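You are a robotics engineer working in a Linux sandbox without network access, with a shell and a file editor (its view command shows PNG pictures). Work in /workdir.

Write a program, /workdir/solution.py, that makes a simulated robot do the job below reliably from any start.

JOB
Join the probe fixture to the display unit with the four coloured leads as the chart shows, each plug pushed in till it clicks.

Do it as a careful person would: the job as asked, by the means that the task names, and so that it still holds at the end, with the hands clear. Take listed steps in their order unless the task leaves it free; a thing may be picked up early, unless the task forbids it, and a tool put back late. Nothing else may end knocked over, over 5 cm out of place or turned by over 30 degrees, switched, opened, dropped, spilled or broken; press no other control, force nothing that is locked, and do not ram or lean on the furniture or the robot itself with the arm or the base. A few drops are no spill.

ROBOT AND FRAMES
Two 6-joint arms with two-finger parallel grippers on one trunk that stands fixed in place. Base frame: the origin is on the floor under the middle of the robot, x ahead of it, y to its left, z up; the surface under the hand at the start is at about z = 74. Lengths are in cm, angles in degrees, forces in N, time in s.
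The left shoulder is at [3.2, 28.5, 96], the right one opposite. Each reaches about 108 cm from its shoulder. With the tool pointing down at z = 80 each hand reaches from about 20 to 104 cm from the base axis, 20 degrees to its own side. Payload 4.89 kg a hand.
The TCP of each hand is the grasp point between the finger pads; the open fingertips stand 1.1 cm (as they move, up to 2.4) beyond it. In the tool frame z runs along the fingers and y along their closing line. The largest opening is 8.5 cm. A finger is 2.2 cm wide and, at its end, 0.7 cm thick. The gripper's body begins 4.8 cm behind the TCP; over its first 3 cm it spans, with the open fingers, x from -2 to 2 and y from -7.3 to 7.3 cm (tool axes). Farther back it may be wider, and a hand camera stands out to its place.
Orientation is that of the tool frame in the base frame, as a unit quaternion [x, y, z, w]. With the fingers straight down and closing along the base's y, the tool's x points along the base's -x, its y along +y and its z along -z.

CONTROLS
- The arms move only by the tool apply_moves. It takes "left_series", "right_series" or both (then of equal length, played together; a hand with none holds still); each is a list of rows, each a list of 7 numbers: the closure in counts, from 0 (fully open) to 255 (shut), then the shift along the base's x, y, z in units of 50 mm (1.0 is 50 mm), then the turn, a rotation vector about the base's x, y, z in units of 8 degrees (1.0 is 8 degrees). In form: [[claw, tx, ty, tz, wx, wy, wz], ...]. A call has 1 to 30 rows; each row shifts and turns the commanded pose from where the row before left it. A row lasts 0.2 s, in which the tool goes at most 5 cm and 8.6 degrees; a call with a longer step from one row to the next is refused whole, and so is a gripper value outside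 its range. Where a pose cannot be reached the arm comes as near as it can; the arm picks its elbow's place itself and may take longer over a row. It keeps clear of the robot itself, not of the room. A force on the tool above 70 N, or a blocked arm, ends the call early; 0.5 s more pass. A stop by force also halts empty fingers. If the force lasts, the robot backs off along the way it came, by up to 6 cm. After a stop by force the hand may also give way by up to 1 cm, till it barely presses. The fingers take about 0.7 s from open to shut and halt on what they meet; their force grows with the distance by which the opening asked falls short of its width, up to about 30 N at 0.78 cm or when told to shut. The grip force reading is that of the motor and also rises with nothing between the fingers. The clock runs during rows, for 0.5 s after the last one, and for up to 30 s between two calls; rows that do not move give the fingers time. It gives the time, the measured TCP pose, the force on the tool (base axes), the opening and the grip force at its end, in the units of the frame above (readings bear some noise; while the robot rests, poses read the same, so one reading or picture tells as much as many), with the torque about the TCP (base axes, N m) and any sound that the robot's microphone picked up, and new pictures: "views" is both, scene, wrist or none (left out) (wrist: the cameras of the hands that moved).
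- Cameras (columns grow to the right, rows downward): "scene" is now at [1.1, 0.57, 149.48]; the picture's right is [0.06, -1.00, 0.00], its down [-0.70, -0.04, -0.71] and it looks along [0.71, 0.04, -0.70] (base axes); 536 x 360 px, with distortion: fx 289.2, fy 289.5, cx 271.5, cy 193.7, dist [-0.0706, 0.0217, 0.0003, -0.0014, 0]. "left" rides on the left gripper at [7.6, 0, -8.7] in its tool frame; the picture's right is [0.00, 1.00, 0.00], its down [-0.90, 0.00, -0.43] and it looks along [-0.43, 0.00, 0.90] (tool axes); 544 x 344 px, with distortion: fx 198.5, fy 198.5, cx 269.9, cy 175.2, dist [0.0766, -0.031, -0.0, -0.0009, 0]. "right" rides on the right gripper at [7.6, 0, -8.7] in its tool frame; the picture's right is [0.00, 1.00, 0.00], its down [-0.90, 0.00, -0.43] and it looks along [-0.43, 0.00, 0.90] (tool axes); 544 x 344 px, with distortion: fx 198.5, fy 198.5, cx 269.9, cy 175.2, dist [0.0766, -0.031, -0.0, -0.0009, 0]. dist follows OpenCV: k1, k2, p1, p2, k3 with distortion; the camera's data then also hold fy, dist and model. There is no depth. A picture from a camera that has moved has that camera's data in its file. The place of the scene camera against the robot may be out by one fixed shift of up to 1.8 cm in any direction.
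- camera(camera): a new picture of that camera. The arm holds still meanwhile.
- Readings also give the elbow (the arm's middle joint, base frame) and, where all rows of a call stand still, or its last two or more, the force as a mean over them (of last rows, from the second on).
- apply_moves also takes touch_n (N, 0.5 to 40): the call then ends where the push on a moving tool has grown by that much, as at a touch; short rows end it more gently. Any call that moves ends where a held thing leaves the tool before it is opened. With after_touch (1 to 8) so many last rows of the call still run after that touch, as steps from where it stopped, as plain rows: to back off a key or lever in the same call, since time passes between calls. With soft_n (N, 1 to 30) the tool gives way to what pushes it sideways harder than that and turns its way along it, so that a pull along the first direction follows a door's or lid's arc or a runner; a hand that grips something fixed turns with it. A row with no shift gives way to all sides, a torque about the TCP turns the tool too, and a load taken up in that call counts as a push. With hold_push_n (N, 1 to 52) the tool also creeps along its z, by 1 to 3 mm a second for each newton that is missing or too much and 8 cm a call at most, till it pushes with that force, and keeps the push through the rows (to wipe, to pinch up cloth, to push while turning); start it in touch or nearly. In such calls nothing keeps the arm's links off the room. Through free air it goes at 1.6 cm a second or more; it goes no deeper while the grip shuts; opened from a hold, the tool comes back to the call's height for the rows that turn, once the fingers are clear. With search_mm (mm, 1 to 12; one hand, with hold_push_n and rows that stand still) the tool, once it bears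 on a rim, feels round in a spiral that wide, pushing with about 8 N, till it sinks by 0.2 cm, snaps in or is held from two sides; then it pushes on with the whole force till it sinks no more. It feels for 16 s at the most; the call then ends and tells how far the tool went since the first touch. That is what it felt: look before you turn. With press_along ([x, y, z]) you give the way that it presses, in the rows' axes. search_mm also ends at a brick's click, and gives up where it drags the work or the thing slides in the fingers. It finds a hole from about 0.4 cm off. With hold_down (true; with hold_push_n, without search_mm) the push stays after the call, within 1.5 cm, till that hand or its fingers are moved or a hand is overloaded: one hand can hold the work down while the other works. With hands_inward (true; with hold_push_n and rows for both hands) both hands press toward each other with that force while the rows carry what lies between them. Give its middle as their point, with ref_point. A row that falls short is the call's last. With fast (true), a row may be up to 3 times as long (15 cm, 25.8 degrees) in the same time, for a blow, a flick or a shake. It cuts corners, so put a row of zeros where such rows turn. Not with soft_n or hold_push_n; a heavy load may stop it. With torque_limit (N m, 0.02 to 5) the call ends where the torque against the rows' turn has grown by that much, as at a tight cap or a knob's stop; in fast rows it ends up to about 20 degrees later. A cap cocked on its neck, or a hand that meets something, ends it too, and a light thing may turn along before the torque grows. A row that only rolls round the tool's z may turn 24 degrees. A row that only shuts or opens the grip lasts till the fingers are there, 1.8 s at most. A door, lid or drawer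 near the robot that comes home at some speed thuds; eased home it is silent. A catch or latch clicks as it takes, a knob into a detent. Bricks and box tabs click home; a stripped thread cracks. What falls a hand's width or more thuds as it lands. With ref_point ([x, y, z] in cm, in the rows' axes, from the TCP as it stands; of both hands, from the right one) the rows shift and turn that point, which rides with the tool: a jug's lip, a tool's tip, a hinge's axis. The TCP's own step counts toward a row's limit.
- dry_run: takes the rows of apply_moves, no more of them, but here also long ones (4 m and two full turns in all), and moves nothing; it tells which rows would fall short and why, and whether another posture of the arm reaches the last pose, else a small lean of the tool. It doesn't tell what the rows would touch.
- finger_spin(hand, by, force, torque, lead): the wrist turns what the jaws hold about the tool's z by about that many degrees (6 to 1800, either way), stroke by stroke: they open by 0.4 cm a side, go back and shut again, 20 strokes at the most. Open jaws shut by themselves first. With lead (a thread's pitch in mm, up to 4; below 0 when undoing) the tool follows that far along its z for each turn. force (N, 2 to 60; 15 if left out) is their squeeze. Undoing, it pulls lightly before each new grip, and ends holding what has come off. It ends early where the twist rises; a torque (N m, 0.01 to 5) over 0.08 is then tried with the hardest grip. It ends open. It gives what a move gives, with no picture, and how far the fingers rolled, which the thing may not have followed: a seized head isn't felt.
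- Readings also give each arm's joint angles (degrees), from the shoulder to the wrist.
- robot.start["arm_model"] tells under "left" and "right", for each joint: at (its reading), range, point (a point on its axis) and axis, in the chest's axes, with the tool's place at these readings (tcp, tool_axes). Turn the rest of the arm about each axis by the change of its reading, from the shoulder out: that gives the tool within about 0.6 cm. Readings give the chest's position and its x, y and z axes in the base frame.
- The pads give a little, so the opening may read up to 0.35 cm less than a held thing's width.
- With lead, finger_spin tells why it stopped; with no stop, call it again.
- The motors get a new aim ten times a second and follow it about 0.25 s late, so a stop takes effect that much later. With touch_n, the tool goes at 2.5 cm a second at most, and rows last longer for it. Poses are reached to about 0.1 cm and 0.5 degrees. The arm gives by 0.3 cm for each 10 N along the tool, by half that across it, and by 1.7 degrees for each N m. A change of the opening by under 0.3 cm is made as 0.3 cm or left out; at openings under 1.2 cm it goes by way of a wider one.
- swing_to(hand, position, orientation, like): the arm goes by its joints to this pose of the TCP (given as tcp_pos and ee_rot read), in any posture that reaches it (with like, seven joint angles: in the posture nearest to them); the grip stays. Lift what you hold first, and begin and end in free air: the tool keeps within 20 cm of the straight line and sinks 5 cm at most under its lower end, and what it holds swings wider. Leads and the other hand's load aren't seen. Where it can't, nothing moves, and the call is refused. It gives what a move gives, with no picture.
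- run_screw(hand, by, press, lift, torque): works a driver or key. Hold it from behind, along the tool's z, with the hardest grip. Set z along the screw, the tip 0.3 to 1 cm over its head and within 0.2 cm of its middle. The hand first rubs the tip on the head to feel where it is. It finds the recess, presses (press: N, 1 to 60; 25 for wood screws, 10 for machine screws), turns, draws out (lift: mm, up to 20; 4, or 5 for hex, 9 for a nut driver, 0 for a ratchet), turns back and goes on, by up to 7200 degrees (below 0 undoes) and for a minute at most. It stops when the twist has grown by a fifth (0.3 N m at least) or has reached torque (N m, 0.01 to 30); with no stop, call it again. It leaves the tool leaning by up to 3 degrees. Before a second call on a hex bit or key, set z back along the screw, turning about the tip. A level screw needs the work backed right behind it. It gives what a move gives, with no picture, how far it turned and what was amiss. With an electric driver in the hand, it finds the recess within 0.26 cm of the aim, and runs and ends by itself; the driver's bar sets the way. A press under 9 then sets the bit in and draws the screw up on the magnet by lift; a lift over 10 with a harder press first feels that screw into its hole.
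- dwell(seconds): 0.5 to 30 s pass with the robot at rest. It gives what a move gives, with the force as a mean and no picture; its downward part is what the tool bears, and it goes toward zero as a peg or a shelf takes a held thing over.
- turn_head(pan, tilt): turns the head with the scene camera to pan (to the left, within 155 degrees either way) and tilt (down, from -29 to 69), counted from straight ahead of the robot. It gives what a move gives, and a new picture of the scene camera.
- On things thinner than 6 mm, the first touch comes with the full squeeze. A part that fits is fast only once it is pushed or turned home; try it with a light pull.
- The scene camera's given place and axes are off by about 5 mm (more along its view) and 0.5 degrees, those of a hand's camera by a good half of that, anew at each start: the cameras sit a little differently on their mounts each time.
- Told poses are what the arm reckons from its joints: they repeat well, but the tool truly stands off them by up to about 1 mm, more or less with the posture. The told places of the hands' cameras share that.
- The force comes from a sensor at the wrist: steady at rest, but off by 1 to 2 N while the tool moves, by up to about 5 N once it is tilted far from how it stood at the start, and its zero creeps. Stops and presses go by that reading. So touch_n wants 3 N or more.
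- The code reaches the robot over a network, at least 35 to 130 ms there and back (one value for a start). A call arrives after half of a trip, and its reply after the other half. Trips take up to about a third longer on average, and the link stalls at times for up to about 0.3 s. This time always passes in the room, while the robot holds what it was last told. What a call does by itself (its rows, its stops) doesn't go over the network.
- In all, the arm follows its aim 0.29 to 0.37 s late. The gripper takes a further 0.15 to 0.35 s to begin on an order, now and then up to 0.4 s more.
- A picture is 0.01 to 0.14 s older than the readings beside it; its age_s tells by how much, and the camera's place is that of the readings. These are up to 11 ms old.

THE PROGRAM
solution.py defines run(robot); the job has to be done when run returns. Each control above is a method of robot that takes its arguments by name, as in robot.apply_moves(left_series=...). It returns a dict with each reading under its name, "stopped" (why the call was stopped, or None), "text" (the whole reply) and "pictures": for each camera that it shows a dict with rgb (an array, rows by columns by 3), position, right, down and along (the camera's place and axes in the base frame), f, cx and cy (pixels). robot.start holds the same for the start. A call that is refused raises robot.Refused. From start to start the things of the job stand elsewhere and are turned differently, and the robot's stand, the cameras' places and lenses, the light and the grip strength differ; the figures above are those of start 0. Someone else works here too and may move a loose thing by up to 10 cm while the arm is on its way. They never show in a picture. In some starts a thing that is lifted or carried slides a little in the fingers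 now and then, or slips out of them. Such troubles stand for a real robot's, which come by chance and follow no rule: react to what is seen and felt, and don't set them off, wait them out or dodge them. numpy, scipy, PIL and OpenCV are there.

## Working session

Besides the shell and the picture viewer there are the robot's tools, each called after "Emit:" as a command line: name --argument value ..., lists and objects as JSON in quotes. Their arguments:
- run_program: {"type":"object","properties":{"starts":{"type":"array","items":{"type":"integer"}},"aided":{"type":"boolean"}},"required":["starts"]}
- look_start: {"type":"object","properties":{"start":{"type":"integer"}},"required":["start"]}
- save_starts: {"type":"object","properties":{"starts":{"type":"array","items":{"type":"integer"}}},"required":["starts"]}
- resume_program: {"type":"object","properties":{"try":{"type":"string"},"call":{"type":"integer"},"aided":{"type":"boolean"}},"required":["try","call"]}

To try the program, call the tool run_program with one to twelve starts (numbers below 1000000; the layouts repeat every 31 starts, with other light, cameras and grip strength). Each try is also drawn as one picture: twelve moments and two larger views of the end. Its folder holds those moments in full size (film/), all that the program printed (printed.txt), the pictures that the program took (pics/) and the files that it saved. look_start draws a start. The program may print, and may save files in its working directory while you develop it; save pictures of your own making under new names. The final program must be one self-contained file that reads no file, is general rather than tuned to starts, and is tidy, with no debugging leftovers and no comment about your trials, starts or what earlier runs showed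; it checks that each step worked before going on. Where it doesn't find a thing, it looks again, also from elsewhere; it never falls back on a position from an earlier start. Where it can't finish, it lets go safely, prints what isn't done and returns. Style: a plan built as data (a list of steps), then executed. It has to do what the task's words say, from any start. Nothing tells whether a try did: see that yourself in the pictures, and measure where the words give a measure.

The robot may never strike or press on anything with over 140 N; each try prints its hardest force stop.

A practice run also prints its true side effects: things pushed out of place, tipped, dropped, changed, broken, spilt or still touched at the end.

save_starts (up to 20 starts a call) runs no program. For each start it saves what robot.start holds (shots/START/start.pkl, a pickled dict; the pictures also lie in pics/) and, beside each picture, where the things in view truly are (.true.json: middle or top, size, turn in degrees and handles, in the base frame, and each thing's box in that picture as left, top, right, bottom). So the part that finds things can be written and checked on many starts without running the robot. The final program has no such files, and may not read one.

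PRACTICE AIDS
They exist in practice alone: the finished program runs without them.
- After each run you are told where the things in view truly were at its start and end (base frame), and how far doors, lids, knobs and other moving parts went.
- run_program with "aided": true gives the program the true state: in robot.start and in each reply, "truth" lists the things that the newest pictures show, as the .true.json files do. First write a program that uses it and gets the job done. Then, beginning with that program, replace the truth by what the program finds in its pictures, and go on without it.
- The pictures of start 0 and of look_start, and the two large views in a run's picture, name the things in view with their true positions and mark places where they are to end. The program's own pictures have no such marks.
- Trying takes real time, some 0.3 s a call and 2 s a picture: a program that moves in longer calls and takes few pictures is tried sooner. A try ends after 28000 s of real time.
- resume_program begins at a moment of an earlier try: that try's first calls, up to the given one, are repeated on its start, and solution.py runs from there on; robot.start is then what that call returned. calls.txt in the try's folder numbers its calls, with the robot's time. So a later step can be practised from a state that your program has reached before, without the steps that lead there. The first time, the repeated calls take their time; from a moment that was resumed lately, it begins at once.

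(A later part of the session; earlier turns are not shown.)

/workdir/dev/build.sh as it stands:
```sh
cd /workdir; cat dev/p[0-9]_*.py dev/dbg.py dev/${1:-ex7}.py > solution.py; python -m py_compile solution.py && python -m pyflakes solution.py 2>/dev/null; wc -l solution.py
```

```bash
cd /workdir && cat dev/p6_job.py
```

```text
# ---------------------------------------------------------------- the job

UNIT_OF = {"left": "fixture", "right": "display"}
OPEN, STRADDLE, NARROW = 8.5, 2.8, 2.2      # openings: for looking, round a plug, and in tight places
GRIP_BACK = 0.4                 # the pads sit this far behind the barrel's centre
HOVER = 7.75                    # height over the bench from which a hand looks at a plug
LINE_UP = 3.7                   # distance from home at which plug and hole are looked at together
HANDS_APART = 31.0
# Where a pin is tried when it meets the panel, as (left, up) from the hole as seen.
PROBES = [[(0, 0), (0, -0.28), (0, 0.28)],
          [(0, 0), (0.27, 0.15), (-0.27, 0.15), (0.27, -0.15), (-0.27, -0.15), (0, -0.55), (0, 0.55)]]


def other(hand):
    return HANDS[1 - HANDS.index(hand)]


class Grip(namedtuple("Grip", "colour offset lean")):
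    """How a plug sits in a hand: its centre from the hold point (tool axes) and the lean that levels it."""

    @staticmethod
    def of(plug, pose):
        return Grip(plug.colour, (plug.centre - pose.point) @ pose.axes, pose.lean - plug.pitch)

    def plug(self, pose):
        return Plug(self.colour, pose.point + pose.axes @ self.offset, pose.heading, pose.lean - self.lean)

    def pose(self, centre, heading, roll=0.0):
        return Pose(centre - tool_axes(heading, self.lean, roll) @ self.offset, heading, self.lean, roll)


class Job:
    """What is known about the bench, and the steps that a plan is made of."""

    def __init__(self, robot):
        self.robot, self.hands = robot, Hands(robot)
        self.things = {}        # name: Thing, as best known
        self.glimpses = {}      # name: Thing, as the scene camera saw it
        self.sightings = {}     # unit name: [(view, hole pixels)]
        self.wiring = {}        # (colour, hand): number of the socket on that hand's unit
        self.seated = set()     # (colour, hand)
        self.held = {}          # hand: Grip
        self.misses = Counter()  # (colour, hand): grasps that failed
        self.tries = Counter()  # colour: how often its lead was begun
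        self.views = []         # of the bench, as last surveyed

    def unit(self, hand):
        return self.things[UNIT_OF[hand]]

    def socket(self, colour, hand):
        return self.unit(hand).sockets()[self.wiring[colour, hand]]

    def obstacles(self):
        return [*self.things.values(),
                *(Thing("seated plug", self.socket(colour, hand), self.unit(hand).heading) for colour, hand in self.seated)]

    # -- getting about

    def room(self, poses, opening):
        return clearance(poses, opening, self.obstacles()) if self.things else np.inf

    def route(self, hand, goal, start=None):
        """Poses that lead to the goal clear of the things: straight if it can be, else over or round them."""
        start = start or self.hands.aim[hand]
        opening = max(self.hands.opening(hand), (255 - self.hands.closure[hand]) / 30)
        needed = min(2.5, self.room([start], opening) - 0.1, self.room([goal], opening) - 0.1)
        ways = []
        for lift, back in [(0, 0), (5, 0), (5, 5), (10, 5), (10, 10), (16, 8), (24, 12)]:
            height = max(start.point[2], goal.point[2], BENCH_Z + 4 + lift)
            via = [pose._replace(point=np.r_[pose.point[:2] - [back, 0], height]) for pose in (start, goal) if lift]
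            poses = [start, *via, goal]
            room = self.room([a.blend(b, share) for a, b in zip(poses, poses[1:]) for share in np.linspace(0, 1, 14)], opening)
            if room >= needed:
                return poses[1:]
            ways.append((room, poses[1:]))
        return max(ways, key=lambda way: way[0])[1]

    def travel(self, hand, goal):
        self.make_way(hand, goal)
        self.hands.move(hand, *self.route(hand, goal))

    def make_way(self, hand, goal):
        """Sends the other hand aside if it is empty and too near this hand's goal."""
        idle = other(hand)
        if idle not in self.held and (goal.point - self.hands.aim[idle].point)[1] * SIDE[hand] < HANDS_APART - 4:
            aside = self.station(idle)
            aside.point[1] = SIDE[idle] * max(aside.point[1] * SIDE[idle], goal.point[1] * SIDE[idle] + HANDS_APART + 4)
            self.hands.move(idle, *self.route(idle, aside))

    def station(self, hand):
        """Where a hand waits, with the bench in its camera's view."""
        units = np.array([self.unit(each).origin for each in HANDS])
        return Pose(np.array([units[:, 0].min() - 26, units[:, 1].mean() + 27 * SIDE[hand], BENCH_Z + 28]), 0.0, 10.0)

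    def go_to_stations(self, hands=HANDS):
        self.hands.move_together({hand: self.route(hand, self.station(hand)) for hand in hands})

    def park(self):
        """Takes both hands out of the scene camera's way."""
        self.hands.move_together({hand: self.route(hand, Pose(np.array([38, 42 * SIDE[hand], BENCH_Z + 25]), 0.0, 0.0))
                                  for hand in HANDS})

    def try_look(self, hand, pose, margin=2.0):
        """The hand camera's uncorrected view from a pose, or None if the hand cannot get there."""
        if self.room([pose], OPEN) < margin or not self.hands.reaches(hand, *self.route(hand, pose)):
            return None
        self.hands.closure[hand] = closure_for(OPEN)
        self.travel(hand, pose)
        return self.hands.look(hand, corrected=False)

    # -- finding out how things stand

    def find_things(self):
        """Finds the units and the chart with the scene camera; later on, follows those that have been moved."""
        self.park()
        pan, tilt = self.robot.start["head pan, tilt"]
        missing = ["fixture", "display", "chart"]
        for turn in (None, (0, 42), (pan + 18, tilt), (pan - 18, tilt)):
            if turn:
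                self.robot.turn_head(pan=turn[0], tilt=turn[1])
            view = self.hands.look("scene")
            for thing in filter(None, [locate(view, name) for name in missing]):
                missing.remove(thing.name)
                earlier, known = self.glimpses.get(thing.name, thing), self.things.get(thing.name, thing)
                if known is thing or np.linalg.norm(thing.sockets() - earlier.sockets(), axis=1).mean() > 1.5:
                    note("PLACED", thing.name, thing.origin, thing.heading)
                    self.things[thing.name] = Thing(thing.name, known.origin + thing.origin - earlier.origin,
                                                    known.heading + thing.heading - earlier.heading)
                    self.glimpses[thing.name] = thing
            if not missing:
                return
        raise Trouble("not found: " + ", ".join(missing))

    def measure_unit(self, hand):
        """Looks at the hand's unit from several sides, which gives its sockets and the camera's error."""
        name, seen = UNIT_OF[hand], []
        looks = [(0, 25, 29), (30, 22, 22), (0, 42, 21), (-30, 22, 22), (0, 0, 19), (0, 20, 18),
                 (15, 30, 26), (-15, 30, 26), (0, 10, 26), (45, 10, 24), (-45, 10, 24)]
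        for turn, lean, distance in looks:
            unit = self.things[name]
            pose = looking_at(unit.point([0, 0, SOCKET_HEIGHT + 0.06 * distance]), unit.heading + turn, lean, distance)
            view = self.try_look(hand, pose, 2.0 if seen else 4.0)
            holes = view and find_sockets(view.shifted(self.hands.mount[hand]), unit, 1.5 if len(seen) > 1 else 4.0)
            note("look", name, turn, lean, distance, holes is not None)
            if holes is None:
                continue
            fitted, mount, misfit = fit_unit(unit, seen + [(view, holes)])
            note("  unit", fitted.origin, fitted.heading, mount, misfit)
            if misfit.max() < 1.5:
                seen.append((view, holes))
                self.things[name], self.hands.mount[hand] = fitted, mount
            if len(seen) == 6:
                break
        if len(seen) < 3:
            raise Trouble(f"the sockets of the {name} were not found")
        self.sightings[name] = seen
        self.go_to_stations([hand])

    def read_chart(self):
        """Matches the chart's labels with those over the sockets."""
        chart = self.things["chart"]
        reader = "right" if chart.origin[1] < 0 else "left"
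        for turn, lean, distance in ((0, 35, 36), (12, 28, 42), (-12, 42, 32), (0, 50, 40)):
            view = self.try_look(reader, looking_at(chart.point(on_chart([0], [22])[0]), chart.heading + turn, lean, distance), 3.0)
            if view is None:
                continue
            view = view.shifted(self.hands.mount[reader])
            self.things["chart"] = locate(view, "chart", chart) or chart
            rows = chart_rows(view, self.things["chart"])
            for end, hand in enumerate(HANDS if rows else ()):
                for sight, _ in reversed(self.sightings[UNIT_OF[hand]]):
                    labels = socket_labels(sight.shifted(self.hands.mount[hand]), self.unit(hand))
                    order = match_labels([rows[colour][end] for colour in COLOURS], labels)
                    if order:
                        self.wiring.update({(colour, hand): k for colour, k in zip(COLOURS, order)})
                        break
            if len(self.wiring) == 2 * len(COLOURS):
                note("wiring", self.wiring)
                return
        raise Trouble("the chart could not be read")

    def survey(self):
        """Takes views of the bench from both stations."""
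        self.hands.closure = {hand: closure_for(OPEN) for hand in HANDS}
        self.go_to_stations()
        self.views = [self.hands.look(hand) for hand in HANDS]

    def open_ends(self, colour):
        return [hand for hand in HANDS if (colour, hand) not in self.seated]

    def loose_plugs(self, colour):
        """The lead's plugs that were seen on the bench, the leftmost first."""
        found = [item for view in self.views for item in spot_plugs(view, colour, self.obstacles())]
        found = apart(sorted(found, key=lambda item: -item[0]))
        note("plugs", colour, *[x for score, plug in found[:4] for x in (score, plug.centre[:2], plug.heading)])
        return sorted((plug for score, plug in found[:len(self.open_ends(colour))] if score > 0.85), key=lambda plug: -plug.centre[1])

    def lead_order(self):
        """The unfinished leads: the least tried first, and of those the ones that lie where finished leads will hang."""
        middle = np.mean([self.unit(hand).point([-5, 0, 0]) for hand in HANDS], 0)

        def rank(colour):
            return self.tries[colour], min([np.linalg.norm(plug.centre - middle) for plug in self.loose_plugs(colour)], default=np.inf)

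        return sorted(filter(self.open_ends, COLOURS), key=rank)

    def seek(self, colour):
        """The lead's loose plugs by the hand that is to take them; looks from more places while one is missing."""
        self.survey()
        further = [(hand, *offset) for offset in ((6, -17, 0), (16, 8, 0), (12, 4, -50)) for hand in HANDS]
        while len(plugs := self.loose_plugs(colour)) < len(self.open_ends(colour)):
            if not further:
                raise Trouble(f"a {colour} plug was not found")
            hand, ahead, outward, heading = further.pop(0)
            pose = self.station(hand).moved(ahead, outward * SIDE[hand], -5)._replace(heading=heading * SIDE[hand], lean=0.0)
            if view := self.try_look(hand, pose):
                self.views.append(view.shifted(self.hands.mount[hand]))
        return dict(zip(self.open_ends(colour), plugs))

    def unit_viewpoint(self, hand):
        """A pose from which the hand's camera sees all sockets of its unit, with or without a plug in the fingers."""
        unit = self.unit(hand)
        poses = [Pose(unit.point([-5.5 - back, 0, SOCKET_HEIGHT + 8 + back]), unit.heading) for back in range(5)]
        return max(poses, key=lambda pose: min(self.room([pose], STRADDLE), 2.0))

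    def check_unit(self, hand):
        """Sees from the unit's viewpoint whether it has shifted, and follows it.

        Returns the colours whose sockets are seen empty, and how far each plug that is seen in its socket stands out.
        """
        colours = sorted(COLOURS, key=lambda colour: self.wiring[colour, hand])
        filled = np.array([(colour, hand) in self.seated for colour in colours])
        view = self.hands.look(hand)
        for _ in range(3):
            unit = self.unit(hand)
            holes, plugs = socket_marks(view, unit, colours)
            marks = np.where((filled | np.isnan(holes[:, 0]))[:, None] & ~np.isnan(plugs), plugs, holes)
            moved = follow_unit(unit, marks)
            note("unit", hand, "holes", unit.local(holes)[:, 0], "plugs", unit.local(plugs)[:, 0], "side", unit.local(marks)[:, 1] - SOCKET_OFFSETS)
            if np.sum(np.linalg.norm(marks - moved.sockets(), axis=1) < 0.45) < 2:
                raise Trouble(f"the {unit.name} is not where it was")
            if np.linalg.norm(moved.sockets() - unit.sockets(), axis=1).max() < 0.4:
                break
            note("UNIT MOVED", moved.origin, moved.heading)
            self.things[unit.name] = moved
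        empty = [colour for colour, off in zip(colours, np.linalg.norm(holes - moved.sockets(), axis=1)) if off < 0.4]
        stand_out = dict(zip(colours, -moved.local(plugs)[:, 0]))
        return empty, {colour: out for colour, out in stand_out.items() if colour not in empty and not np.isnan(out)}

    # -- taking plugs and laying them down

    def can_grasp(self, hand, grasp, opening=STRADDLE):
        above = grasp.withdrawn(2.5).at_height(BENCH_Z + HOVER)
        way = [grasp, grasp.withdrawn(2.5), grasp.withdrawn(2.5).blend(above, 0.5), above]
        return abs(grasp.heading) < 140 and self.room(way, opening) > 0.4 and self.hands.reaches(hand, above, grasp)

    def grasp_for(self, hand, plug):
        """The proper grasp where there is room for it, else the least awkward one; None if there is none."""
        tilts = [(0, LEAN, 0), (180, 10, 0), (0, 0, 0), (180, 0, 0)]
        tilts += [(flip, 0, side * roll) for roll in (8, 15, 22) for flip in (0, 180) for side in (1, -1)]
        for flip, lean, roll in tilts:
            grasp = Pose(plug.point(-GRIP_BACK if lean == LEAN else 0), wrap(plug.heading + flip), lean, roll)
            lowest = (grasp.point + hand_outline(2 * BARREL_RADIUS + 0.3) @ grasp.axes.T)[:, 2].min()
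            grasp = grasp.at_height(BENCH_Z + BARREL_RADIUS) if lean == LEAN else grasp.withdrawn(max(BENCH_Z - lowest, -0.15))
            if self.can_grasp(hand, grasp, NARROW if roll else STRADDLE):
                return grasp
        return None

    def hover(self, hand, grasp, opening):
        self.hands.closure[hand] = closure_for(opening)
        self.travel(hand, grasp.withdrawn(2.5 if grasp.roll else 0).at_height(BENCH_Z + HOVER))

    def approach(self, hand, plug, opening):
        """Brings the hand over the plug, following it if it has been moved; returns the plug and its grasp."""
< truncated lines 277-301 >
...(up=2.5)
        self.hands.move(hand, *self.route(hand, above.at_height(max(BENCH_Z + HOVER, above.point[2] + 2))), above, stride=2.5)
        stopped = self.hands.play({hand: [grasp]}, stride=0.3, touch_n=8 if grasp.roll else 4.5)
        self.hands.grip(hand, 0)
        note("pinch", hand, bool(stopped), grasp, self.hands.pose(hand).point - grasp.point, self.hands.opening(hand), self.hands.force(hand))

    def holds_plug(self, hand):
        return abs(self.hands.opening(hand) - 2 * BARREL_RADIUS + 0.08) < 0.22

    def take(self, hand, plug):
        """Takes a plug ready for plugging in and returns True, or else moves it to where that will be easier."""
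        misses = self.misses[plug.colour, hand]
        opening = NARROW if misses % 3 == 1 else STRADDLE
        plug, grasp = (plug, None) if misses % 3 == 2 else self.approach(hand, plug, opening)
        proper = grasp is not None and grasp.lean == LEAN
        if not proper:
            self.let_go()
        if grasp is None:
            self.misses[plug.colour, hand] += 1
            self.tow(hand, plug)
            return False
        self.pinch(hand, grasp, NARROW if grasp.roll else opening)
        if not self.holds_plug(hand):
            self.misses[plug.colour, hand] += 1
            self.release(hand)
            raise Trouble(f"the {plug.colour} plug was not caught")
        pose = self.hands.pose(hand)
        self.held[hand] = Grip.of(plug._replace(heading=pose.heading), pose)
        if not proper:
            self.lay_down(hand, wrap(plug.heading - pose.heading))
        return proper

    def tow(self, hand, plug):
        """Draws a plug out of an awkward place by its cord."""
        self.hands.closure[hand] = closure_for(OPEN)
        poses = [looking_at(plug.centre - [back, 0, 0], 0.0, 0.0, 28 + back) for back in (0, 4, 8, 12)]
        view = next(filter(None, (self.try_look(hand, pose) for pose in poses)), None)
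        stretches = cord_stretches(view.shifted(self.hands.mount[hand]), plug) if view else []
        grasps = (Pose(np.r_[point[:2], BENCH_Z + 0.4], heading, 0.0) for point, heading in stretches[:600:3])
        grasp = next((grasp for grasp in grasps if self.can_grasp(hand, grasp)), None)
        if grasp is None:
            raise Trouble(f"the {plug.colour} plug cannot be got at")
        self.hover(hand, grasp, STRADDLE)
        self.pinch(hand, grasp, STRADDLE)
        away = level(heading_of(grasp.point - plug.centre)) + level(180.0) * (self.room([grasp], STRADDLE) < 10)
        goal = grasp._replace(point=grasp.point + 7 * level(heading_of(away)))
        self.hands.play({hand: [grasp.moved(up=1.5), goal.moved(up=1.5), goal.moved(up=0.8)]}, stride=1.0, touch_n=6)
        self.release(hand)

    def free_spot(self, hand, twist):
        """The nearest pose that puts the held plug on open bench; twist is the plug's heading less the hand's."""
        grip, pose = self.held[hand], self.hands.aim[hand]
        heading = np.clip(wrap(pose.heading + twist), -100, 100)
        steps = np.arange(-18, 18.1)
        spots = np.r_[pose.point[:2], BENCH_Z + BARREL_RADIUS] + lattice(steps, steps, [0])
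        footprint = lattice(np.arange(-3, 3.1, 0.6), np.arange(-2.7, 2.8, 0.3), [-0.5])
        score = open_bench(self.views, grip.colour, place(footprint, spots, np.full(len(spots), heading))).mean(1)
        score += 0.3 * open_bench(self.views, grip.colour, spots[:, None] + lattice([-6, 6], [-6, 6], [0])).mean(1)
        score -= 0.008 * np.linalg.norm(spots - pose.point, axis=1)
        if (grip.colour, other(hand)) in self.seated:
            score -= np.linalg.norm(spots - self.socket(grip.colour, other(hand)), axis=1) > CORD_LENGTH - 12
        elif other(hand) in self.held:
            gaps = spots - self.hands.aim[other(hand)].point
            score -= (np.linalg.norm(gaps, axis=1) > CORD_LENGTH - 4) | (gaps[:, 1] * SIDE[hand] < HANDS_APART - 4)
        spots = spots[np.argsort(-score)]
        spot = next((spot for spot in spots if self.room([Pose(spot, heading)], STRADDLE) > 2.0), spots[0])
        return grip.pose(spot + 0.1 * UP, wrap(heading - twist))

    def lay_down(self, hand, twist=0.0):
        """Sets the held plug down on open bench and lets go."""
        if self.hands.opening(hand) > 0.3:
            self.hands.relax(hand)
            pose, spot = self.hands.aim[hand], self.free_spot(hand, twist)
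            note("lay down", hand, spot)
            self.make_way(hand, spot)
            lifted = pose.at_height(max(pose.point[2] + 1, BENCH_Z + 5))
            self.hands.play({hand: [lifted, *self.route(hand, spot.at_height(lifted.point[2]), lifted)]}, stride=2.0, touch_n=10)
            self.hands.play({hand: [self.hands.aim[hand].at_height(spot.point[2])]}, stride=0.4, touch_n=4.5)
        self.release(hand)

    def release(self, hand):
        """Opens the fingers a little and draws them up."""
        self.hands.relax(hand)
        self.hands.grip(hand, STRADDLE)
        self.held.pop(hand, None)
        pose = self.hands.aim[hand].withdrawn(3)
        self.hands.move(hand, pose, pose.moved(up=4), stride=2.0)

    def let_go(self):
        for hand in list(self.held):
            if self.hands.aim[hand].point[2] < BENCH_Z + 2:
                self.release(hand)
            else:
                self.lay_down(hand)

    # -- plugging in

    def home(self, hand, hole=None):
        """The hand's pose with its plug right in, rolled about the plug where a neighbour is in the way."""
        grip, unit = self.held[hand], self.unit(hand)
        centre = (self.socket(grip.colour, hand) if hole is None else hole) - BARREL_HALF * level(unit.heading)
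        others = [thing for thing in self.obstacles() if thing is not unit]
        poses = [grip.pose(centre, unit.heading, roll) for roll in (0, 8, -8, 16, -16, 24, -24, 32, -32)]
        return max(poses, key=lambda pose: min(0.8, clearance([pose.moved(-back) for back in (0, 2, 4)], STRADDLE, others)))

    def carry(self, plan):
        """Moves held plugs along the routes that plan() gives, stopping if a cord snags.

        A hand that has lost its plug goes back to its station, and the other goes on.
        """
        while True:
            if lost := [hand for hand in self.held if self.hands.opening(hand) < 0.8]:
                note("LOST", lost)
                for hand in lost:
                    self.release(hand)
                self.go_to_stations(lost)
            routes = plan()
            stopped = routes and self.hands.play(routes, stride=2.0, touch_n=10)
            if all(self.hands.opening(hand) >= 0.8 for hand in self.held):
                if stopped:
                    raise Trouble("a cord snagged")
                return

    def carry_to(self, hand, *goals):
        """Takes one held plug through these poses; returns whether it is still held."""
        self.make_way(hand, goals[-1])
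        self.carry(lambda: {hand: [*self.route(hand, goals[0]), *goals[1:]]} if hand in self.held else {})
        return hand in self.held

    def routes_to_units(self):
        """For the held plugs: up from the bench and before their units, the right hand waiting aside."""
        goals, routes = {hand: self.unit_viewpoint(hand) for hand in self.held}, {}
        if len(goals) == 2:
            leftmost = min(goals["left"].point[1], self.home("left").moved(-6).point[1])
            goals["right"] = goals["right"].moved(-4, min(0, leftmost - HANDS_APART - goals["right"].point[1]), -4)
            while self.room([goals["right"]], STRADDLE) < 5:
                goals["right"] = goals["right"].moved(-1)
        for hand, goal in goals.items():
            self.make_way(hand, goal)
            pose = self.hands.aim[hand]
            lifted = pose.moved(-2).at_height(BENCH_Z + 7) if pose.point[2] < BENCH_Z + 6 else pose
            way = self.route(hand, goal, lifted)
            routes[hand] = [lifted, *(way if len(way) > 1 else [lifted, goal, goal])]
        return routes

    def line_up(self, hand):
        """Sees how the plug sits in the fingers and where its hole is; returns the pose with the plug home."""
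        view, pose, unit = self.hands.look(hand), self.hands.pose(hand), self.unit(hand)
        colour = self.held[hand].colour
        plug = fit_plug_ends(view, self.held[hand].plug(pose), (0.25, 0.1, 0.13, 8))
        if plug is None or abs(pose.lean - plug.pitch - LEAN) > 18:
            note("grip bad", plug, TRUE(self.robot, self.held[hand].plug(pose), pose))
            raise Trouble(f"the {colour} plug has slid in the fingers")
        self.held[hand] = Grip.of(plug, pose)
        note("grip", hand, tool_axes(0, pose.lean) @ self.held[hand].offset, plug.pitch, "true", TRUE(self.robot, plug, pose))
        offset = SOCKET_OFFSETS[self.wiring[colour, hand]]
        holes = [hole for _, hole in holes_in(view, unit, offset, offset, 0.5) if np.linalg.norm(hole - self.socket(colour, hand)) < 0.6]
        note("hole", *[unit.local(hole) - [0, offset, SOCKET_HEIGHT] for hole in holes])
        return self.home(hand, holes[0] if holes else None)

    @contextmanager
    def unit_steadied(self, hand):
        """The display unit is light, so the other hand holds it down while a plug is pushed into it."""
        helper, unit, press = other(hand), self.unit(hand), None
        if unit.name == "display" and helper not in self.held:
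            top = unit.point([8, 5 * SIDE[helper], OUTLINES["display"][-1][2][1] + 1.2])
            poses = [Pose(top, unit.heading - turn * SIDE[helper], lean) for turn, lean in ((65, 45), (50, 45), (35, 50))]
            press = next((pose for pose in poses if self.hands.reaches(helper, *self.route(helper, pose.moved(up=4)), pose)), None)
        if press is None:
            yield
            return
        try:
            self.hands.closure[helper] = closure_for(0)
            self.hands.move(helper, *self.route(helper, press.moved(up=4)), press, stride=3.0)
            self.hands.play({helper: [press]}, rest=9, hold_push_n=22, press_along=[0, 0, -1], hold_down=True)
            note("steady", self.hands.pose(helper), self.hands.force(helper))
            yield
        finally:
            note("steady end", self.hands.pose(helper), self.hands.force(helper))
            self.hands.aim[helper] = self.hands.pose(helper)
            self.hands.move(helper, press.moved(up=4), *self.route(helper, self.station(helper), press.moved(up=4)))

    def push_home(self, hand, home):
        """Pushes in stages, harder as long as the pin goes on in; returns whether the plug clicked."""
        for depth, force, needed in ((-0.4, 13, -1.0), (1.2, 23, -0.65), (2.0, 33, np.inf)):
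            self.hands.play({hand: [home.moved(depth)]}, stride=0.15, touch_n=force)
            reached = (self.hands.pose(hand).point - home.point) @ level(home.heading)
            note("push", hand, force, reached, self.hands.force(hand), self.hands.opening(hand))
            if self.hands.heard("snap"):
                return True
            if reached < needed or not self.holds_plug(hand):
                return False

    def plug_in(self, hand):
        """From just before the socket: feels the pin into the hole, pushes till it clicks, and lets go."""
        colour = self.held[hand].colour
        with self.unit_steadied(hand):
            for probes in PROBES:
                self.hands.move(hand, self.home(hand).moved(-LINE_UP), stride=1.0)
                home = self.line_up(hand)
                for left, up in probes:
                    aim = home.moved(0, left, up)
                    note("probe", hand, colour, left, up)
                    self.hands.move(hand, aim.moved(-2.0), stride=1.0)
                    if self.push_home(hand, aim):
                        self.seated.add((colour, hand))
                        self.release(hand)
                        return
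                    self.hands.move(hand, aim.moved(-2.0), stride=0.5)
                    if not self.holds_plug(hand):
                        raise Trouble(f"the {colour} plug was lost at its socket")
            self.hands.move(hand, self.home(hand).moved(-LINE_UP), stride=1.0)
        raise Trouble(f"the {colour} plug did not go into its socket")

    def deliver(self, hand):
        """Brings the held plug to its socket and plugs it in, unless it slips away."""
        if self.carry_to(hand, self.unit_viewpoint(hand)):
            self.check_unit(hand)
            before = self.home(hand).moved(-LINE_UP)
            if self.carry_to(hand, before.moved(-1.5, 0, 4), before):
                self.plug_in(hand)
                self.go_to_stations([hand])

    def join(self, colour):
        """Plugs in the loose ends of a lead, holding both at once where it can so that neither swings about."""
        self.tries[colour] += 1
        for _ in range(5):
            plugs = self.seek(colour)
            for hand in sorted(plugs, key=lambda hand: getattr(self.grasp_for(hand, plugs[hand]), "lean", None) == LEAN):
                crowded = self.held and (plugs[hand].centre - self.hands.aim[other(hand)].point)[1] * SIDE[hand] < HANDS_APART
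                if crowded or not self.take(hand, plugs[hand]):
                    break
            self.carry(self.routes_to_units)
            for hand in HANDS:
                if hand in self.held:
                    self.deliver(hand)
            if not self.open_ends(colour):
                return
        raise Trouble(f"the {colour} lead is not plugged in")

    def check_plugs(self, hand):
        """Looks at the plugs in the hand's unit: notes those that have come out, and plugs in those that hang loose."""
        self.hands.closure[hand] = closure_for(OPEN)
        self.travel(hand, self.unit_viewpoint(hand))
        empty, stand_out = self.check_unit(hand)
        note("check", hand, empty, {colour: round(float(out), 2) for colour, out in stand_out.items()})
        self.seated -= {(colour, hand) for colour in COLOURS if colour in empty or stand_out.get(colour, 0) > 0.5}
        for colour, out in stand_out.items():
            if (colour, hand) not in self.seated:
                self.held[hand] = Grip(colour, np.array([GRIP_BACK, 0, 0]) @ tool_axes(0, LEAN), LEAN)
                self.pinch(hand, self.home(hand).moved(-out), STRADDLE)
                if not self.holds_plug(hand):
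                    self.release(hand)
                    raise Trouble(f"the {colour} plug hangs loose in its socket")
                self.plug_in(hand)
        self.go_to_stations([hand])

    def stand_clear(self):
        """Lets go of whatever is held and draws both hands back from the work."""
        self.let_go()
        for hand in HANDS:
            self.hands.aim[hand] = self.hands.pose(hand)
            if self.hands.aim[hand].point[2] < BENCH_Z + HOVER - 1:
                self.release(hand)
        self.go_to_stations() if len(self.sightings) == len(HANDS) else self.park()
```

```bash
cd /workdir && sed -n 270,305p dev/p6_job.py; cat dev/p7_plan.py dev/dbg.py dev/ex7.py
```

```text
    def hover(self, hand, grasp, opening):
        self.hands.closure[hand] = closure_for(opening)
        self.travel(hand, grasp.withdrawn(2.5 if grasp.roll else 0).at_height(BENCH_Z + HOVER))

    def approach(self, hand, plug, opening):
        """Brings the hand over the plug, following it if it has been moved; returns the plug and its grasp."""
        for _ in range(4):
            grasp = self.grasp_for(hand, plug)
            if grasp is None:
                return plug, None
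            self.hover(hand, grasp, NARROW if grasp.roll else opening)
            earlier, plug = plug, self.look_at_plug(hand, plug)
            if np.linalg.norm(plug.centre - earlier.centre) < 1.5 and abs(wrap(plug.heading - earlier.heading)) < 15:
                return plug, self.grasp_for(hand, plug)
        raise Trouble(f"the {plug.colour} plug does not stay in place")

    def look_at_plug(self, hand, plug):
        view = self.hands.look(hand)
        found = [(score - 0.03 * np.linalg.norm(seen.centre - plug.centre), seen)
                 for score, seen in spot_plugs(view, plug.colour, self.obstacles())]
        score, seen = max(found, key=lambda item: item[0], default=(0, None))
        if score < 0.7:
            raise Trouble(f"the {plug.colour} plug is not where it was seen")
        fitted, misfit = fit_plug(view, seen, (0.5, 0.5, 0.03, 8, 1))
        note("hover", hand, score, seen.centre, seen.heading, "fit", fitted.centre, fitted.heading, misfit, "true", TRUE(self.robot, fitted))
        return (fitted if misfit < 0.3 else seen)._replace(pitch=0.0)

    def pinch(self, hand, grasp, opening):
        """Lowers the fingers gently to the grasp, or till they touch, and shuts them."""
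        self.hands.closure[hand] = closure_for(opening)
        above = grasp.withdrawn(2.5) if grasp.roll else grasp.moved(up=2.5)
        self.hands.move(hand, *self.route(hand, above.at_height(max(BENCH_Z + HOVER, above.point[2] + 2))), above, stride=2.5)
        stopped = self.hands.play({hand: [grasp]}, stride=0.3, touch_n=8 if grasp.roll else 4.5)
        self.hands.grip(hand, 0)
        note("pinch", hand, bool(stopped), grasp, self.hands.pose(hand).point - grasp.point, self.hands.opening(hand), self.hands.force(hand))


# ---------------------------------------------------------------- the plan

Step = namedtuple("Step", "action arguments")
ROUNDS, TIME_LIMIT = 14, 2400.0


def step(action, *arguments):
    return Step(action, arguments)


def preparation(job):
    """Steps that find out what is not known yet."""
    plan = [step(Job.find_things)]
    plan += [step(Job.measure_unit, hand) for hand in HANDS if UNIT_OF[hand] not in job.sightings]
    if len(job.wiring) < len(HANDS) * len(COLOURS):
        plan.append(step(Job.read_chart))
    if job.tries:
        plan += [step(Job.check_plugs, hand) for hand in HANDS]
    return plan + [step(Job.survey)]


def wiring(job):
    """Steps that join the unfinished leads and check every plug."""
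    return [step(Job.join, colour) for colour in job.lead_order()] + [step(Job.check_plugs, hand) for hand in HANDS]


def execute(job, plan):
    """Carries out the steps in turn, up to the first that fails; returns whether all of them worked."""
    for action, arguments in plan:
        try:
            action(job, *arguments)
        except (Trouble, job.robot.Refused) as trouble:
            note("TROUBLE", action.__name__, *arguments, trouble)
            print(f"{' '.join([action.__name__, *arguments])}: {trouble}")
            return False
    return True


def run(robot):
    job = Job(robot)
    for _ in range(ROUNDS):
        worked = execute(job, preparation(job)) and execute(job, wiring(job))
        if not execute(job, [step(Job.stand_clear)]):
            execute(job, [step(Job.stand_clear)])
        undone = [f"{colour} plug of the {UNIT_OF[hand]}" for colour in COLOURS for hand in job.open_ends(colour)]
        if worked and not undone or job.hands.reading["t"] > TIME_LIMIT:
            break
    print("Not plugged in: " + ", ".join(undone) if undone else "All four leads are plugged in as the chart shows.")


import sys, time, pickle
_T = [None]; LIMIT = 900
def note(*a):
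    def f(x):
        if isinstance(x, Pose): return 'Pose(%s h%.1f l%.1f r%.1f)' % (np.round(x.point, 2), x.heading, x.lean, x.roll)
        if isinstance(x, (float, np.floating)): return '%.2f' % x
        if isinstance(x, np.ndarray): return np.array2string(np.round(x.astype(float), 2), suppress_small=True, max_line_width=200)
        return str(x)
    line = ' '.join(map(f, a))
    if _T[0] is None: print(line)
    else:
        with open('log.txt', 'a') as o: o.write('%s %s\n' % (_T[0](), line))


class Spy:
    """Development wrapper: logs times, picture numbers and (if aided) the truth."""
    def __init__(s, robot):
        s.r, s.start, s.t, s.n, s.truth, s.calls = robot, robot.start, robot.start.get('t', 0), 0, {}, 0
        _T[0] = lambda: '%5.1f #%d' % (s.t, s.n)
    def __getattr__(s, name):
        if name == 'Refused': return s.r.Refused
        def call(**a):
            if s.t > LIMIT: raise TimeoutError
            r = getattr(s.r, name)(**a)
            s.t = r.get('t', s.t); s.n += 1
            if r.get('truth'):
                s.last_truth = r['truth']
                for t in r['truth']: s.truth[t['name']] = t
            for l in r.get('text', '').split('\n'):
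                if l.startswith(('heard', 'stopped')) or 'out of reach' in l: note('   |', 'touch' if 'as much as was asked' in l else l[:200])
            return r
        return call


def TRUE(robot, plug, pose=None):
    ts = [t for t in getattr(robot, 'last_truth', []) if t['name'] == plug.colour + ' plug']
    if not ts: return None
    t = min(ts, key=lambda t: np.linalg.norm(np.array(t['centre']) - plug.centre))
    if pose is None: return (t['centre'], round(wrap(2 * (t['yaw'] + 90)) / 2), t.get('tilt'))
    return (np.round(np.array([level(pose.heading), level(pose.heading + 90), UP]) @ (np.array(t['centre']) - pose.point), 2).tolist(), t.get('tilt'))


_run, _read = run, Job.read_chart
def _rc(job):
    _read(job)
    for n,key,d in (('fixture','probe fixture',10),('display','display unit',6.5),('chart','wiring chart',9.65)):
        t=job.robot.truth.get(key); u=job.things[n]
        if t:
            hd=wrap(2*(t['yaw']+90))/2; o=np.array([*t['centre'][:2],74])-d*level(hd)
            note('TRUE',n,o,hd,'err',Thing(n,o,hd).local(u.origin),u.heading-hd)
    pickle.dump(dict(things={n:(u.origin,u.heading) for n,u in job.things.items()},mount=job.hands.mount,truth=job.robot.truth),open('state.pkl','wb'))
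Job.read_chart=_rc
def run(robot):
    try: _run(Spy(robot))
    except TimeoutError: print('TIME')
```

```bash
cd /workdir && cat dev/p3_motion.py dev/p4_plugs.py
```

```text
# ---------------------------------------------------------------- moving the hands

HOLD = 2.14     # from the TCP to where a held plug's axis crosses the pads
LEAN = 20.0     # of the tool while it holds a plug
CAMERA_PLACE, CAMERA_TILT = np.array([7.6, 0.0, -8.7]), 25.5


class Pose(namedtuple("Pose", "point heading lean roll", defaults=(LEAN, 0.0))):
    """A hand's pose: its hold point between the fingertips, and the angles of tool_axes."""

    @property
    def axes(self):
        return tool_axes(self.heading, self.lean, self.roll)

    @property
    def tcp(self):
        return self.point - HOLD * self.axes[:, 2]

    def moved(self, ahead=0.0, left=0.0, up=0.0):
        return self._replace(point=place([ahead, left, up], self.point, self.heading))

    def withdrawn(self, distance):
        return self._replace(point=self.point - distance * self.axes[:, 2])

    def at_height(self, z):
        return self._replace(point=np.r_[self.point[:2], z])

    def blend(self, other, share):
        return Pose(*(a + (b - a) * share for a, b in zip(self, other)))


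def looking_at(target, heading, lean, distance):
    """The pose whose hand camera has the target in the middle of its picture."""
    axes = tool_axes(heading, lean)
    camera = target - distance * tool_axes(heading, lean + CAMERA_TILT)[:, 2]
    return Pose(camera + axes @ ([0, 0, HOLD] - CAMERA_PLACE), heading, lean)


def closure_for(opening):
    return int(np.clip(round(255 - 30 * opening), 0, 255))


class Hands:
    """Both arms with their cameras: moves them from pose to pose and keeps the latest readings."""

    def __init__(self, robot):
        self.robot, self.reading = robot, robot.start
        self.closure = {hand: closure_for(self.opening(hand)) for hand in HANDS}
        self.mount = {hand: np.zeros(6) for hand in HANDS}
        self.aim = {}
        for hand in HANDS:
            self.aim[hand] = self.pose(hand)

    def opening(self, hand):
        return self.reading[hand + "_opening"]

    def force(self, hand):
        return np.array(self.reading[hand + "_wrist_force"], float)

    def pose(self, hand):
        axes = Rotation.from_quat(self.reading[hand + "_ee_rot"]).as_matrix()
        heading, roll, lean = Rotation.from_matrix(axes @ np.diag([-1.0, 1.0, -1.0])).as_euler("ZXY", degrees=True)
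        if hand in self.aim:
            heading = self.aim[hand].heading + wrap(heading - self.aim[hand].heading)
        return Pose(np.array(self.reading[hand + "_tcp_pos"], float) + HOLD * axes[:, 2], heading, -lean, roll)

    def row(self, hand, start, end):
        turn = Rotation.from_matrix(end.axes @ start.axes.T).as_rotvec(degrees=True)
        return [self.closure[hand], *((end.tcp - start.tcp) / 5).tolist(), *(turn / 8).tolist()]

    def series(self, routes, stride, rest=0, swing=7.0):
        """Rows that take each hand through its poses, the hands keeping pace leg by leg."""
        rows, now = {hand: [] for hand in routes}, dict(self.aim)
        for leg in range(max(map(len, routes.values()))):
            ends = {hand: route[min(leg, len(route) - 1)] for hand, route in routes.items()}
            count = 1
            for hand, end in ends.items():
                turn = np.linalg.norm(np.subtract(end[1:], now[hand][1:]))
                count = max(count, int(np.ceil(max(np.linalg.norm(end.point - now[hand].point) / stride, turn / swing))))
            for hand, end in ends.items():
                poses = [now[hand].blend(end, k / count) for k in range(count + 1)]
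                rows[hand] += [self.row(hand, a, b) for a, b in zip(poses, poses[1:])]
                now[hand] = end
        return {hand: rows[hand] + [self.row(hand, now[hand], now[hand])] * rest for hand in routes}

    def play(self, routes, stride=4.0, rest=0, **options):
        """Moves along the routes; returns why the move was stopped, or None."""
        rows = self.series(routes, stride, rest)
        stopped = None
        for first in range(0, len(next(iter(rows.values()))), 30):
            self.reading = self.robot.apply_moves(
                **{hand + "_series": series[first:first + 30] for hand, series in rows.items()}, **options)
            stopped = self.reading["stopped"]
            if stopped:
                break
        for hand, route in routes.items():
            self.aim[hand] = route[-1]
            if stopped or "out of reach" in self.reading["text"]:
                self.aim[hand] = self.pose(hand)
        return stopped

    def reaches(self, hand, *poses):
        """Whether the arm can follow this route from where it is."""
        reply = self.robot.dry_run(**{hand + "_series": self.series({hand: poses}, 30.0, swing=45.0)[hand]})
        if "fall short" in reply["text"]: note("   dry", reply["text"][:300])
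        return "fall short" not in reply["text"]

    def heard(self, sound):
        return any(line.startswith("heard") and sound in line for line in self.reading["text"].splitlines())

    def move(self, hand, *poses, stride=4.0):
        self.move_together({hand: poses}, stride)

    def move_together(self, routes, stride=4.0):
        """Moves through free air and checks that the hands arrived."""
        for _ in range(3):
            stopped = self.play(routes, stride)
            if stopped and "left the tool" not in stopped:
                raise Trouble("a move was stopped: " + stopped)
            routes = {hand: route[-1:] for hand, route in routes.items()}
            astray = [hand for hand, (end,) in routes.items()
                      if np.linalg.norm(self.pose(hand).point - end.point) > 0.25
                      or np.abs(np.subtract(self.pose(hand)[1:], end[1:])).max() > 1.5]
            if not astray:
                return
            for hand in astray:
                self.aim[hand] = self.pose(hand)
        raise Trouble(f"the {astray[0]} hand did not reach its pose")

    def grip(self, hand, opening):
        self.closure[hand] = closure_for(opening)
        self.play({hand: [self.aim[hand]]})

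    def relax(self, hand):
        """Takes back whatever push the hand still exerts."""
        if np.linalg.norm(self.pose(hand).point - self.aim[hand].point) > 0.2:
            self.play({hand: [self.aim[hand]._replace(point=self.pose(hand).point)]}, stride=0.5)

    def look(self, camera, corrected=True):
        view = View(self.robot.camera(camera=camera)["pictures"][camera])
        return view.shifted(self.mount[camera]) if corrected and camera in self.mount else view


def hand_outline(opening):
    """Points on the outside of a hand, its camera and its wrist, in tool axes from the hold point."""
    half = opening / 2
    tip = 2.43 - HOLD - 0.018 * opening ** 2
    sections = np.array([(0, 1.1, half + 0.75), (0.7, 1.1, half + 1.35), (3.9, 1.1, half + 1.4), (4.4, 1.5, half + 3.2),
                         (9.4, 2.0, 6.5 + 0.2 * half), (11.0, 2.0, 6.0 + 0.3 * half), (12.5, 3.8, 4.0), (22, 4.0, 4.0),
                         (23, 6.0, 6.0), (30, 6.0, 6.0)])
    heights = np.union1d(sections[:, 0], np.arange(0, 30, 1.5))
    widths = [np.interp(heights, sections[:, 0], sections[:, k]) for k in (1, 2)]
    rim = [(x, y) for x in (-1, 0, 1) for y in (-1, -0.5, 0, 0.5, 1) if abs(x) == 1 or abs(y) == 1]
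    body = [np.c_[x * widths[0], y * widths[1], tip - heights] for x, y in rim]
    return np.concatenate(body + [lattice([-5.6, 6.5, 10.0], [-1.9, 1.9], [-10.8, -14.4])])


def clearance(poses, opening, things):
    """The least distance from a hand in any of these poses to any of the things."""
    outline = hand_outline(opening)
    points = np.concatenate([pose.point + outline @ pose.axes.T for pose in poses])
    return min(thing.distance(points).min() for thing in things)


# ---------------------------------------------------------------- finding plugs and cords

class Plug(namedtuple("Plug", "colour centre heading pitch", defaults=(0.0,))):
    """A plug: its barrel's centre and the way its pin points."""

    @property
    def axes(self):
        """Columns: towards the pin, to the left, up."""
        return Rotation.from_euler("ZY", [self.heading, -self.pitch], degrees=True).as_matrix()

    def point(self, ahead):
        return self.centre + np.multiply.outer(ahead, self.axes[:, 0])


def in_sight(view, points, things):
    """Whether the bench at these points is neither under nor behind any of the things."""
    shares = np.linspace(0, 0.6, 40)
    lines = points[..., None, :] + shares[:, None] * (view.position - points)[..., None, :]
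    return np.min([thing.distance(lines).min(-1) for thing in things], 0) > 0.2


def bench_margin(view, tone, points):
    """How far inside the outline of the bench top in view the points lie."""
    xs, ys, step = np.arange(30, 112, 0.5), np.arange(-70, 80, 0.5), 0.5
    top = view.sample(bare_bench(tone), lattice(xs, ys, [BENCH_Z])).reshape(len(xs), len(ys)) > 0.5
    top = cv2.morphologyEx(top.astype(np.uint8), cv2.MORPH_OPEN, np.ones((5, 5)))
    count, parts, stats, _ = cv2.connectedComponentsWithStats(cv2.dilate(top, np.ones((7, 7))))
    if count < 2:
        return np.full(len(points), -np.inf)
    hull = cv2.convexHull(np.argwhere(top * (parts == 1 + np.argmax(stats[1:, cv2.CC_STAT_AREA]))).astype(np.int32))
    cells = (points[:, :2] - [xs[0], ys[0]]) / step
    return step * np.array([cv2.pointPolygonTest(hull, cell.tolist(), True) for cell in cells])


def spot_plugs(view, colour, things):
    """Plugs of one colour that lie on the bench, as (score, plug), the likeliest first."""
    tone = tones(view)
    share = ramp(colour_share(tone, colour), 0.15, 0.65)
    black = ramp(-tone.max(-1), 0.45, 1.0)
    step, height = 0.2, BENCH_Z + BARREL_RADIUS
    xs, ys = np.arange(30, 112, step), np.arange(-70, 80, step)
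    grid = lattice(xs, ys, [height]).reshape(len(xs), len(ys), 3)
    thick = smooth(view.sample(share, grid), 0.55 / step)
    bare = smooth(view.sample(bare_bench(tone), grid), 3.0 / step)
    peaks = np.argwhere((thick == cv2.dilate(thick, np.ones((11, 11)))) & (thick > 0.45) & (bare > 0.25))
    peaks = peaks[np.argsort(-thick[tuple(peaks.T)])[:60]]
    centres = grid[tuple(peaks.T)]
    centres = centres[bench_margin(view, tone, centres) > 0.5]
    terms = [(share, 1.0, lattice([-1.1, -0.4, 0.4, 1.1], [-0.42, 0, 0.42], [0])),
             (share, -0.5, lattice([-0.8, 0, 0.8], [-1.35, 1.35], [0])),
             (share, -0.4, lattice([2.3, 2.8], [-0.3, 0, 0.3], [0])),
             (share, -0.2, lattice([-2.3], [-0.4, 0, 0.4], [0])),
             (black, 0.35, lattice([-2.0, -2.3], [0], [0])),
             (share, 0.15, lattice([-3.2, -3.8], [0], [0]))]
    found = []
    for centre in centres[in_sight(view, centres, things)][:12]:
        poses = [*centre[:2], 0] + lattice(np.arange(-1, 1.1, 0.25), np.arange(-1, 1.1, 0.25), np.arange(-180, 180, 10))
        for spread in (0.25, 0.0):
            origins = np.c_[poses[:, :2], np.full(len(poses), height)]
            score = sum(weight * view.sample(image, place(spots, origins, poses[:, 2])).mean(1)
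                        for image, weight, spots in terms)
            best = poses[np.argmax(score)]
            steps = np.linspace(-spread, spread, 7)
            poses = best + lattice(steps, steps, 36 * steps)
        found.append((float(score.max()), Plug(colour, np.array([best[0], best[1], height]), wrap(best[2]))))
    return apart(sorted(found, key=lambda item: -item[0]))


def apart(scored):
    """Of (score, plug) pairs, best first, those that are not a second sighting of an earlier one."""
    kept = []
    for score, plug in scored:
        if all(np.linalg.norm(plug.centre - other.centre) > 2.5 for _, other in kept):
            kept.append((score, plug))
    return kept


def outline_distance(view, plug, rings, pixels):
    """Pixels' distance outside the picture of a round part, given as (place on the axis, radius) pairs."""
    turns = np.linspace(0, 2 * np.pi, 48, endpoint=False)
    circle = np.c_[np.cos(turns), np.sin(turns)]
    rim = view.project(np.concatenate([plug.point(ahead) + radius * circle @ plug.axes[:, 1:].T for ahead, radius in rings]))
    hull = cv2.convexHull(rim.astype(np.float32), returnPoints=False).ravel()
    edges = np.roll(rim[hull], -1, 0) - rim[hull]
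    normals = edges[:, ::-1] * [1, -1] / np.maximum(np.linalg.norm(edges, axis=1), 1e-9)[:, None]
    return (pixels @ normals.T - (rim[hull] * normals).sum(1)).max(1)


BARREL = [(-BARREL_HALF, 0.65), (0.1 - BARREL_HALF, BARREL_RADIUS), (BARREL_HALF - 0.1, BARREL_RADIUS), (BARREL_HALF, 0.65)]
RELIEF = [(-BARREL_HALF, 0.42), (-BARREL_HALF - RELIEF_LENGTH, 0.3)]
CORD_START = [(-BARREL_HALF - RELIEF_LENGTH, 0.36), (-BARREL_HALF - RELIEF_LENGTH - 2, 0.7)]


def fit_plug(view, guess, doubts):
    """Fits the barrel's outline to a close picture; returns the plug and the share of misfit.

    The doubts say how far the guess may be off: ahead, left, up, in heading and in pitch.
    """
    share = colour_share(tones(view), guess.colour)
    everywhere = lattice(np.arange(share.shape[1]), np.arange(share.shape[0]))

    def varied(x):
        return Plug(guess.colour, guess.centre + guess.axes @ x[:3], guess.heading + x[3], guess.pitch + x[4])

    x = np.zeros(6)
    scale = np.r_[doubts, 0.3]
    for margin, blur in ((9, 2.0), (4, 0.0)):
        plug = varied(x)
        pixels = everywhere[np.abs(everywhere - view.project(plug.centre)).max(1) < 60]
        inside = outline_distance(view, plug, BARREL, pixels)
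        pixels = pixels[(inside < margin) & (outline_distance(view, plug, CORD_START, pixels) > 1)]
        if len(pixels) < 50:
            return guess, 1.0
        rows, columns = pixels[:, 1].astype(int), pixels[:, 0].astype(int)
        full = max(np.percentile(share[rows, columns], 88), 0.45)
        seen = ramp(share / full, 0.1, 0.75)
        seen = (smooth(seen, blur) if blur else seen)[rows, columns]
        softness = 0.55 * np.hypot(0.7, blur)
        from_behind = (view.position - plug.point(-BARREL_HALF)) @ plug.axes[:, 0] < 0

        def errors(y):
            trial = varied(y)
            cover = 0.5 - 0.5 * np.tanh((outline_distance(view, trial, BARREL, pixels) - y[5]) / (2 * softness))
            if from_behind:
                cover *= 0.5 + 0.5 * np.tanh((outline_distance(view, trial, RELIEF, pixels) + y[5]) / (2 * softness))
            return np.r_[(cover - seen) / 0.3, y / scale]

        fit = least_squares(errors, x, x_scale=scale, loss="soft_l1", diff_step=None, max_nfev=30)
        x = fit.x
    wrong = np.abs(0.3 * fit.fun[:len(pixels)]) > 0.5
    note("   fit", guess.colour, x, wrong.sum() / max(seen.sum(), 1.0), full)
    return varied(x), wrong.sum() / max(seen.sum(), 1.0)


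def vividness(view, colour):
    """How bright and pure a lead's colour is at each pixel, which tells it from dark things of the same hue."""
    a, b = CHROMA[colour]
    tint = np.exp([a, 0, b]) - np.exp([a, 0, b]).mean()
    return np.maximum((view.rgb / bench_colour(view)) @ (tint / np.linalg.norm(tint)), 0).astype(np.float32)


def fit_plug_ends(view, guess, doubts):
    """Fits a held or seated plug to its barrel's front edge and the start of its cord; None if they are not seen.

    The doubts say how far the guess may be off: ahead, left, up and in pitch.
    """
    back = -BARREL_HALF - RELIEF_LENGTH
    marks = np.array([[BARREL_HALF, 0, BARREL_RADIUS], [back, 0, CORD_RADIUS]])
    step, cells = 0.05, np.arange(-62, 63)
    around = lattice(step * cells, step * cells, [0]).reshape(len(cells), len(cells), 3)
    likely = np.exp(-0.5 * ((around[..., 0] / 2.0) ** 2 + (around[..., 1] / (doubts[1] + 0.3)) ** 2))
    likely[(np.abs(around) > 2.4).any(-1)] = 0
    image, seen = vividness(view, guess.colour), []
    for mark in marks:
        patch = guess.centre + (mark + around) @ guess.axes.T
        vivid = view.sample(image, patch)
        fall = -np.gradient(cv2.GaussianBlur(vivid, (0, 0), sigmaX=0.2 / step, sigmaY=0.12 / step), axis=0)
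        row, column = np.unravel_index(np.argmax(fall * likely), fall.shape)
        if fall[row, column] / step < 0.08:
            return None
        across = vivid[row - 12:row - 4].mean(0) * (np.abs(cells - cells[column]) * step < 1.1)
        weight = ramp(across / across.max(), 0.4, 0.7)
        column = weight @ np.arange(len(cells)) / weight.sum()
        row += np.argmax(fall[row - 4:row + 5, round(column)]) - 4
        seen.append(view.project(weight @ patch[row] / weight.sum()))

    def varied(x):
        return guess._replace(centre=guess.centre + guess.axes @ x[:3], pitch=guess.pitch + x[3])

    def errors(x):
        plug = varied(x)
        return np.r_[(view.project(plug.centre + marks @ plug.axes.T) - seen).ravel() / [0.7, 0.7, 2.0, 0.7], x / doubts]

    fit = least_squares(errors, np.zeros(4))
    note("   ends", guess.colour, fit.x, fit.cost)
    return varied(fit.x) if fit.cost < 25 else None


def socket_marks(view, unit, colours):
    """Where each socket is seen to be by its open hole, and by a plug of its colour in it; NaN where unseen."""
    holes, plugs = np.full((2, len(colours), 3), np.nan)
    for k, (offset, socket, colour) in enumerate(zip(SOCKET_OFFSETS, unit.sockets(), colours)):
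        near = [hole for _, hole in holes_in(view, unit, offset, offset, 1.4) if np.abs(unit.local(hole) - unit.local(socket)).max() < 1.5]
        if near:
            holes[k] = view.on_plane(view.project(near[0]), socket)
        if plug := fit_plug_ends(view, Plug(colour, socket - BARREL_HALF * level(unit.heading), unit.heading), (1.0, 0.8, 0.02, 3)):
            plugs[k] = plug.point(BARREL_HALF)
    return holes, plugs


def follow_unit(unit, marks):
    """The unit shifted and turned onto the marks of its sockets."""
    seen = ~np.isnan(marks[:, 0])

    def moved(x):
        return Thing(unit.name, unit.origin + [x[0], x[1], 0], unit.heading + x[2])

    def errors(x):
        return np.r_[(moved(x).sockets() - marks)[seen, :2].ravel() / 0.12, x / [1, 1, 3]]

    return moved(least_squares(errors, np.zeros(3), loss="soft_l1").x)


def open_bench(views, colour, points):
    """How surely the bench at these points is bare but for this colour's own lead."""
    maps = [np.maximum(bare_bench(tones(view)), cv2.dilate(ramp(colour_share(tones(view), colour), 0.1, 0.3), np.ones((5, 5))))
            for view in views]
    return np.max([view.sample(image, points) for view, image in zip(views, maps)], 0)


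def cord_stretches(view, plug):
    """Places and headings where the plug's cord lies clear on the bench, the nearest to the plug first."""
    tone = tones(view)
    share, bare = ramp(colour_share(tone, plug.colour), 0.15, 0.6), bare_bench(tone)
    steps = np.arange(-22, 22, 0.2)
    spots = np.r_[plug.centre[:2], BENCH_Z + CORD_RADIUS] + lattice(steps, steps, [0])
    spots = spots[(view.sample(share, spots) > 0.8) & (np.linalg.norm(spots - plug.centre, axis=1) > 4.5)]
    if not len(spots):
        return []
    headings = np.arange(-90, 90, 10.0)
    origins, headings = np.repeat(spots, len(headings), 0), np.tile(headings, len(spots))
    score = (view.sample(share, place(lattice([-1.5, -0.7, 0.7, 1.5], [0], [0]), origins, headings)).min(1)
             * view.sample(bare, place(lattice([-1.2, 0, 1.2], [-1.9, -1.3, 1.3, 1.9], [0]), origins, headings)).mean(1))
    good = np.flatnonzero(score > 0.7)
    good = good[np.argsort(np.linalg.norm(origins[good] - plug.centre, axis=1) - 10 * score[good])]
    return list(zip(origins[good], headings[good]))
```

```bash
cd /workdir && sh dev/build.sh && ls runs && nproc
```

```text
1429 solution.py
002_start1
003_start0
004_start0
005_start0
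006_start0
007_start0
008_start0
009_start1
009_start11
009_start13
009_start3
010_start12
010_start14
010_start3
011_start14
011_start3
2
```

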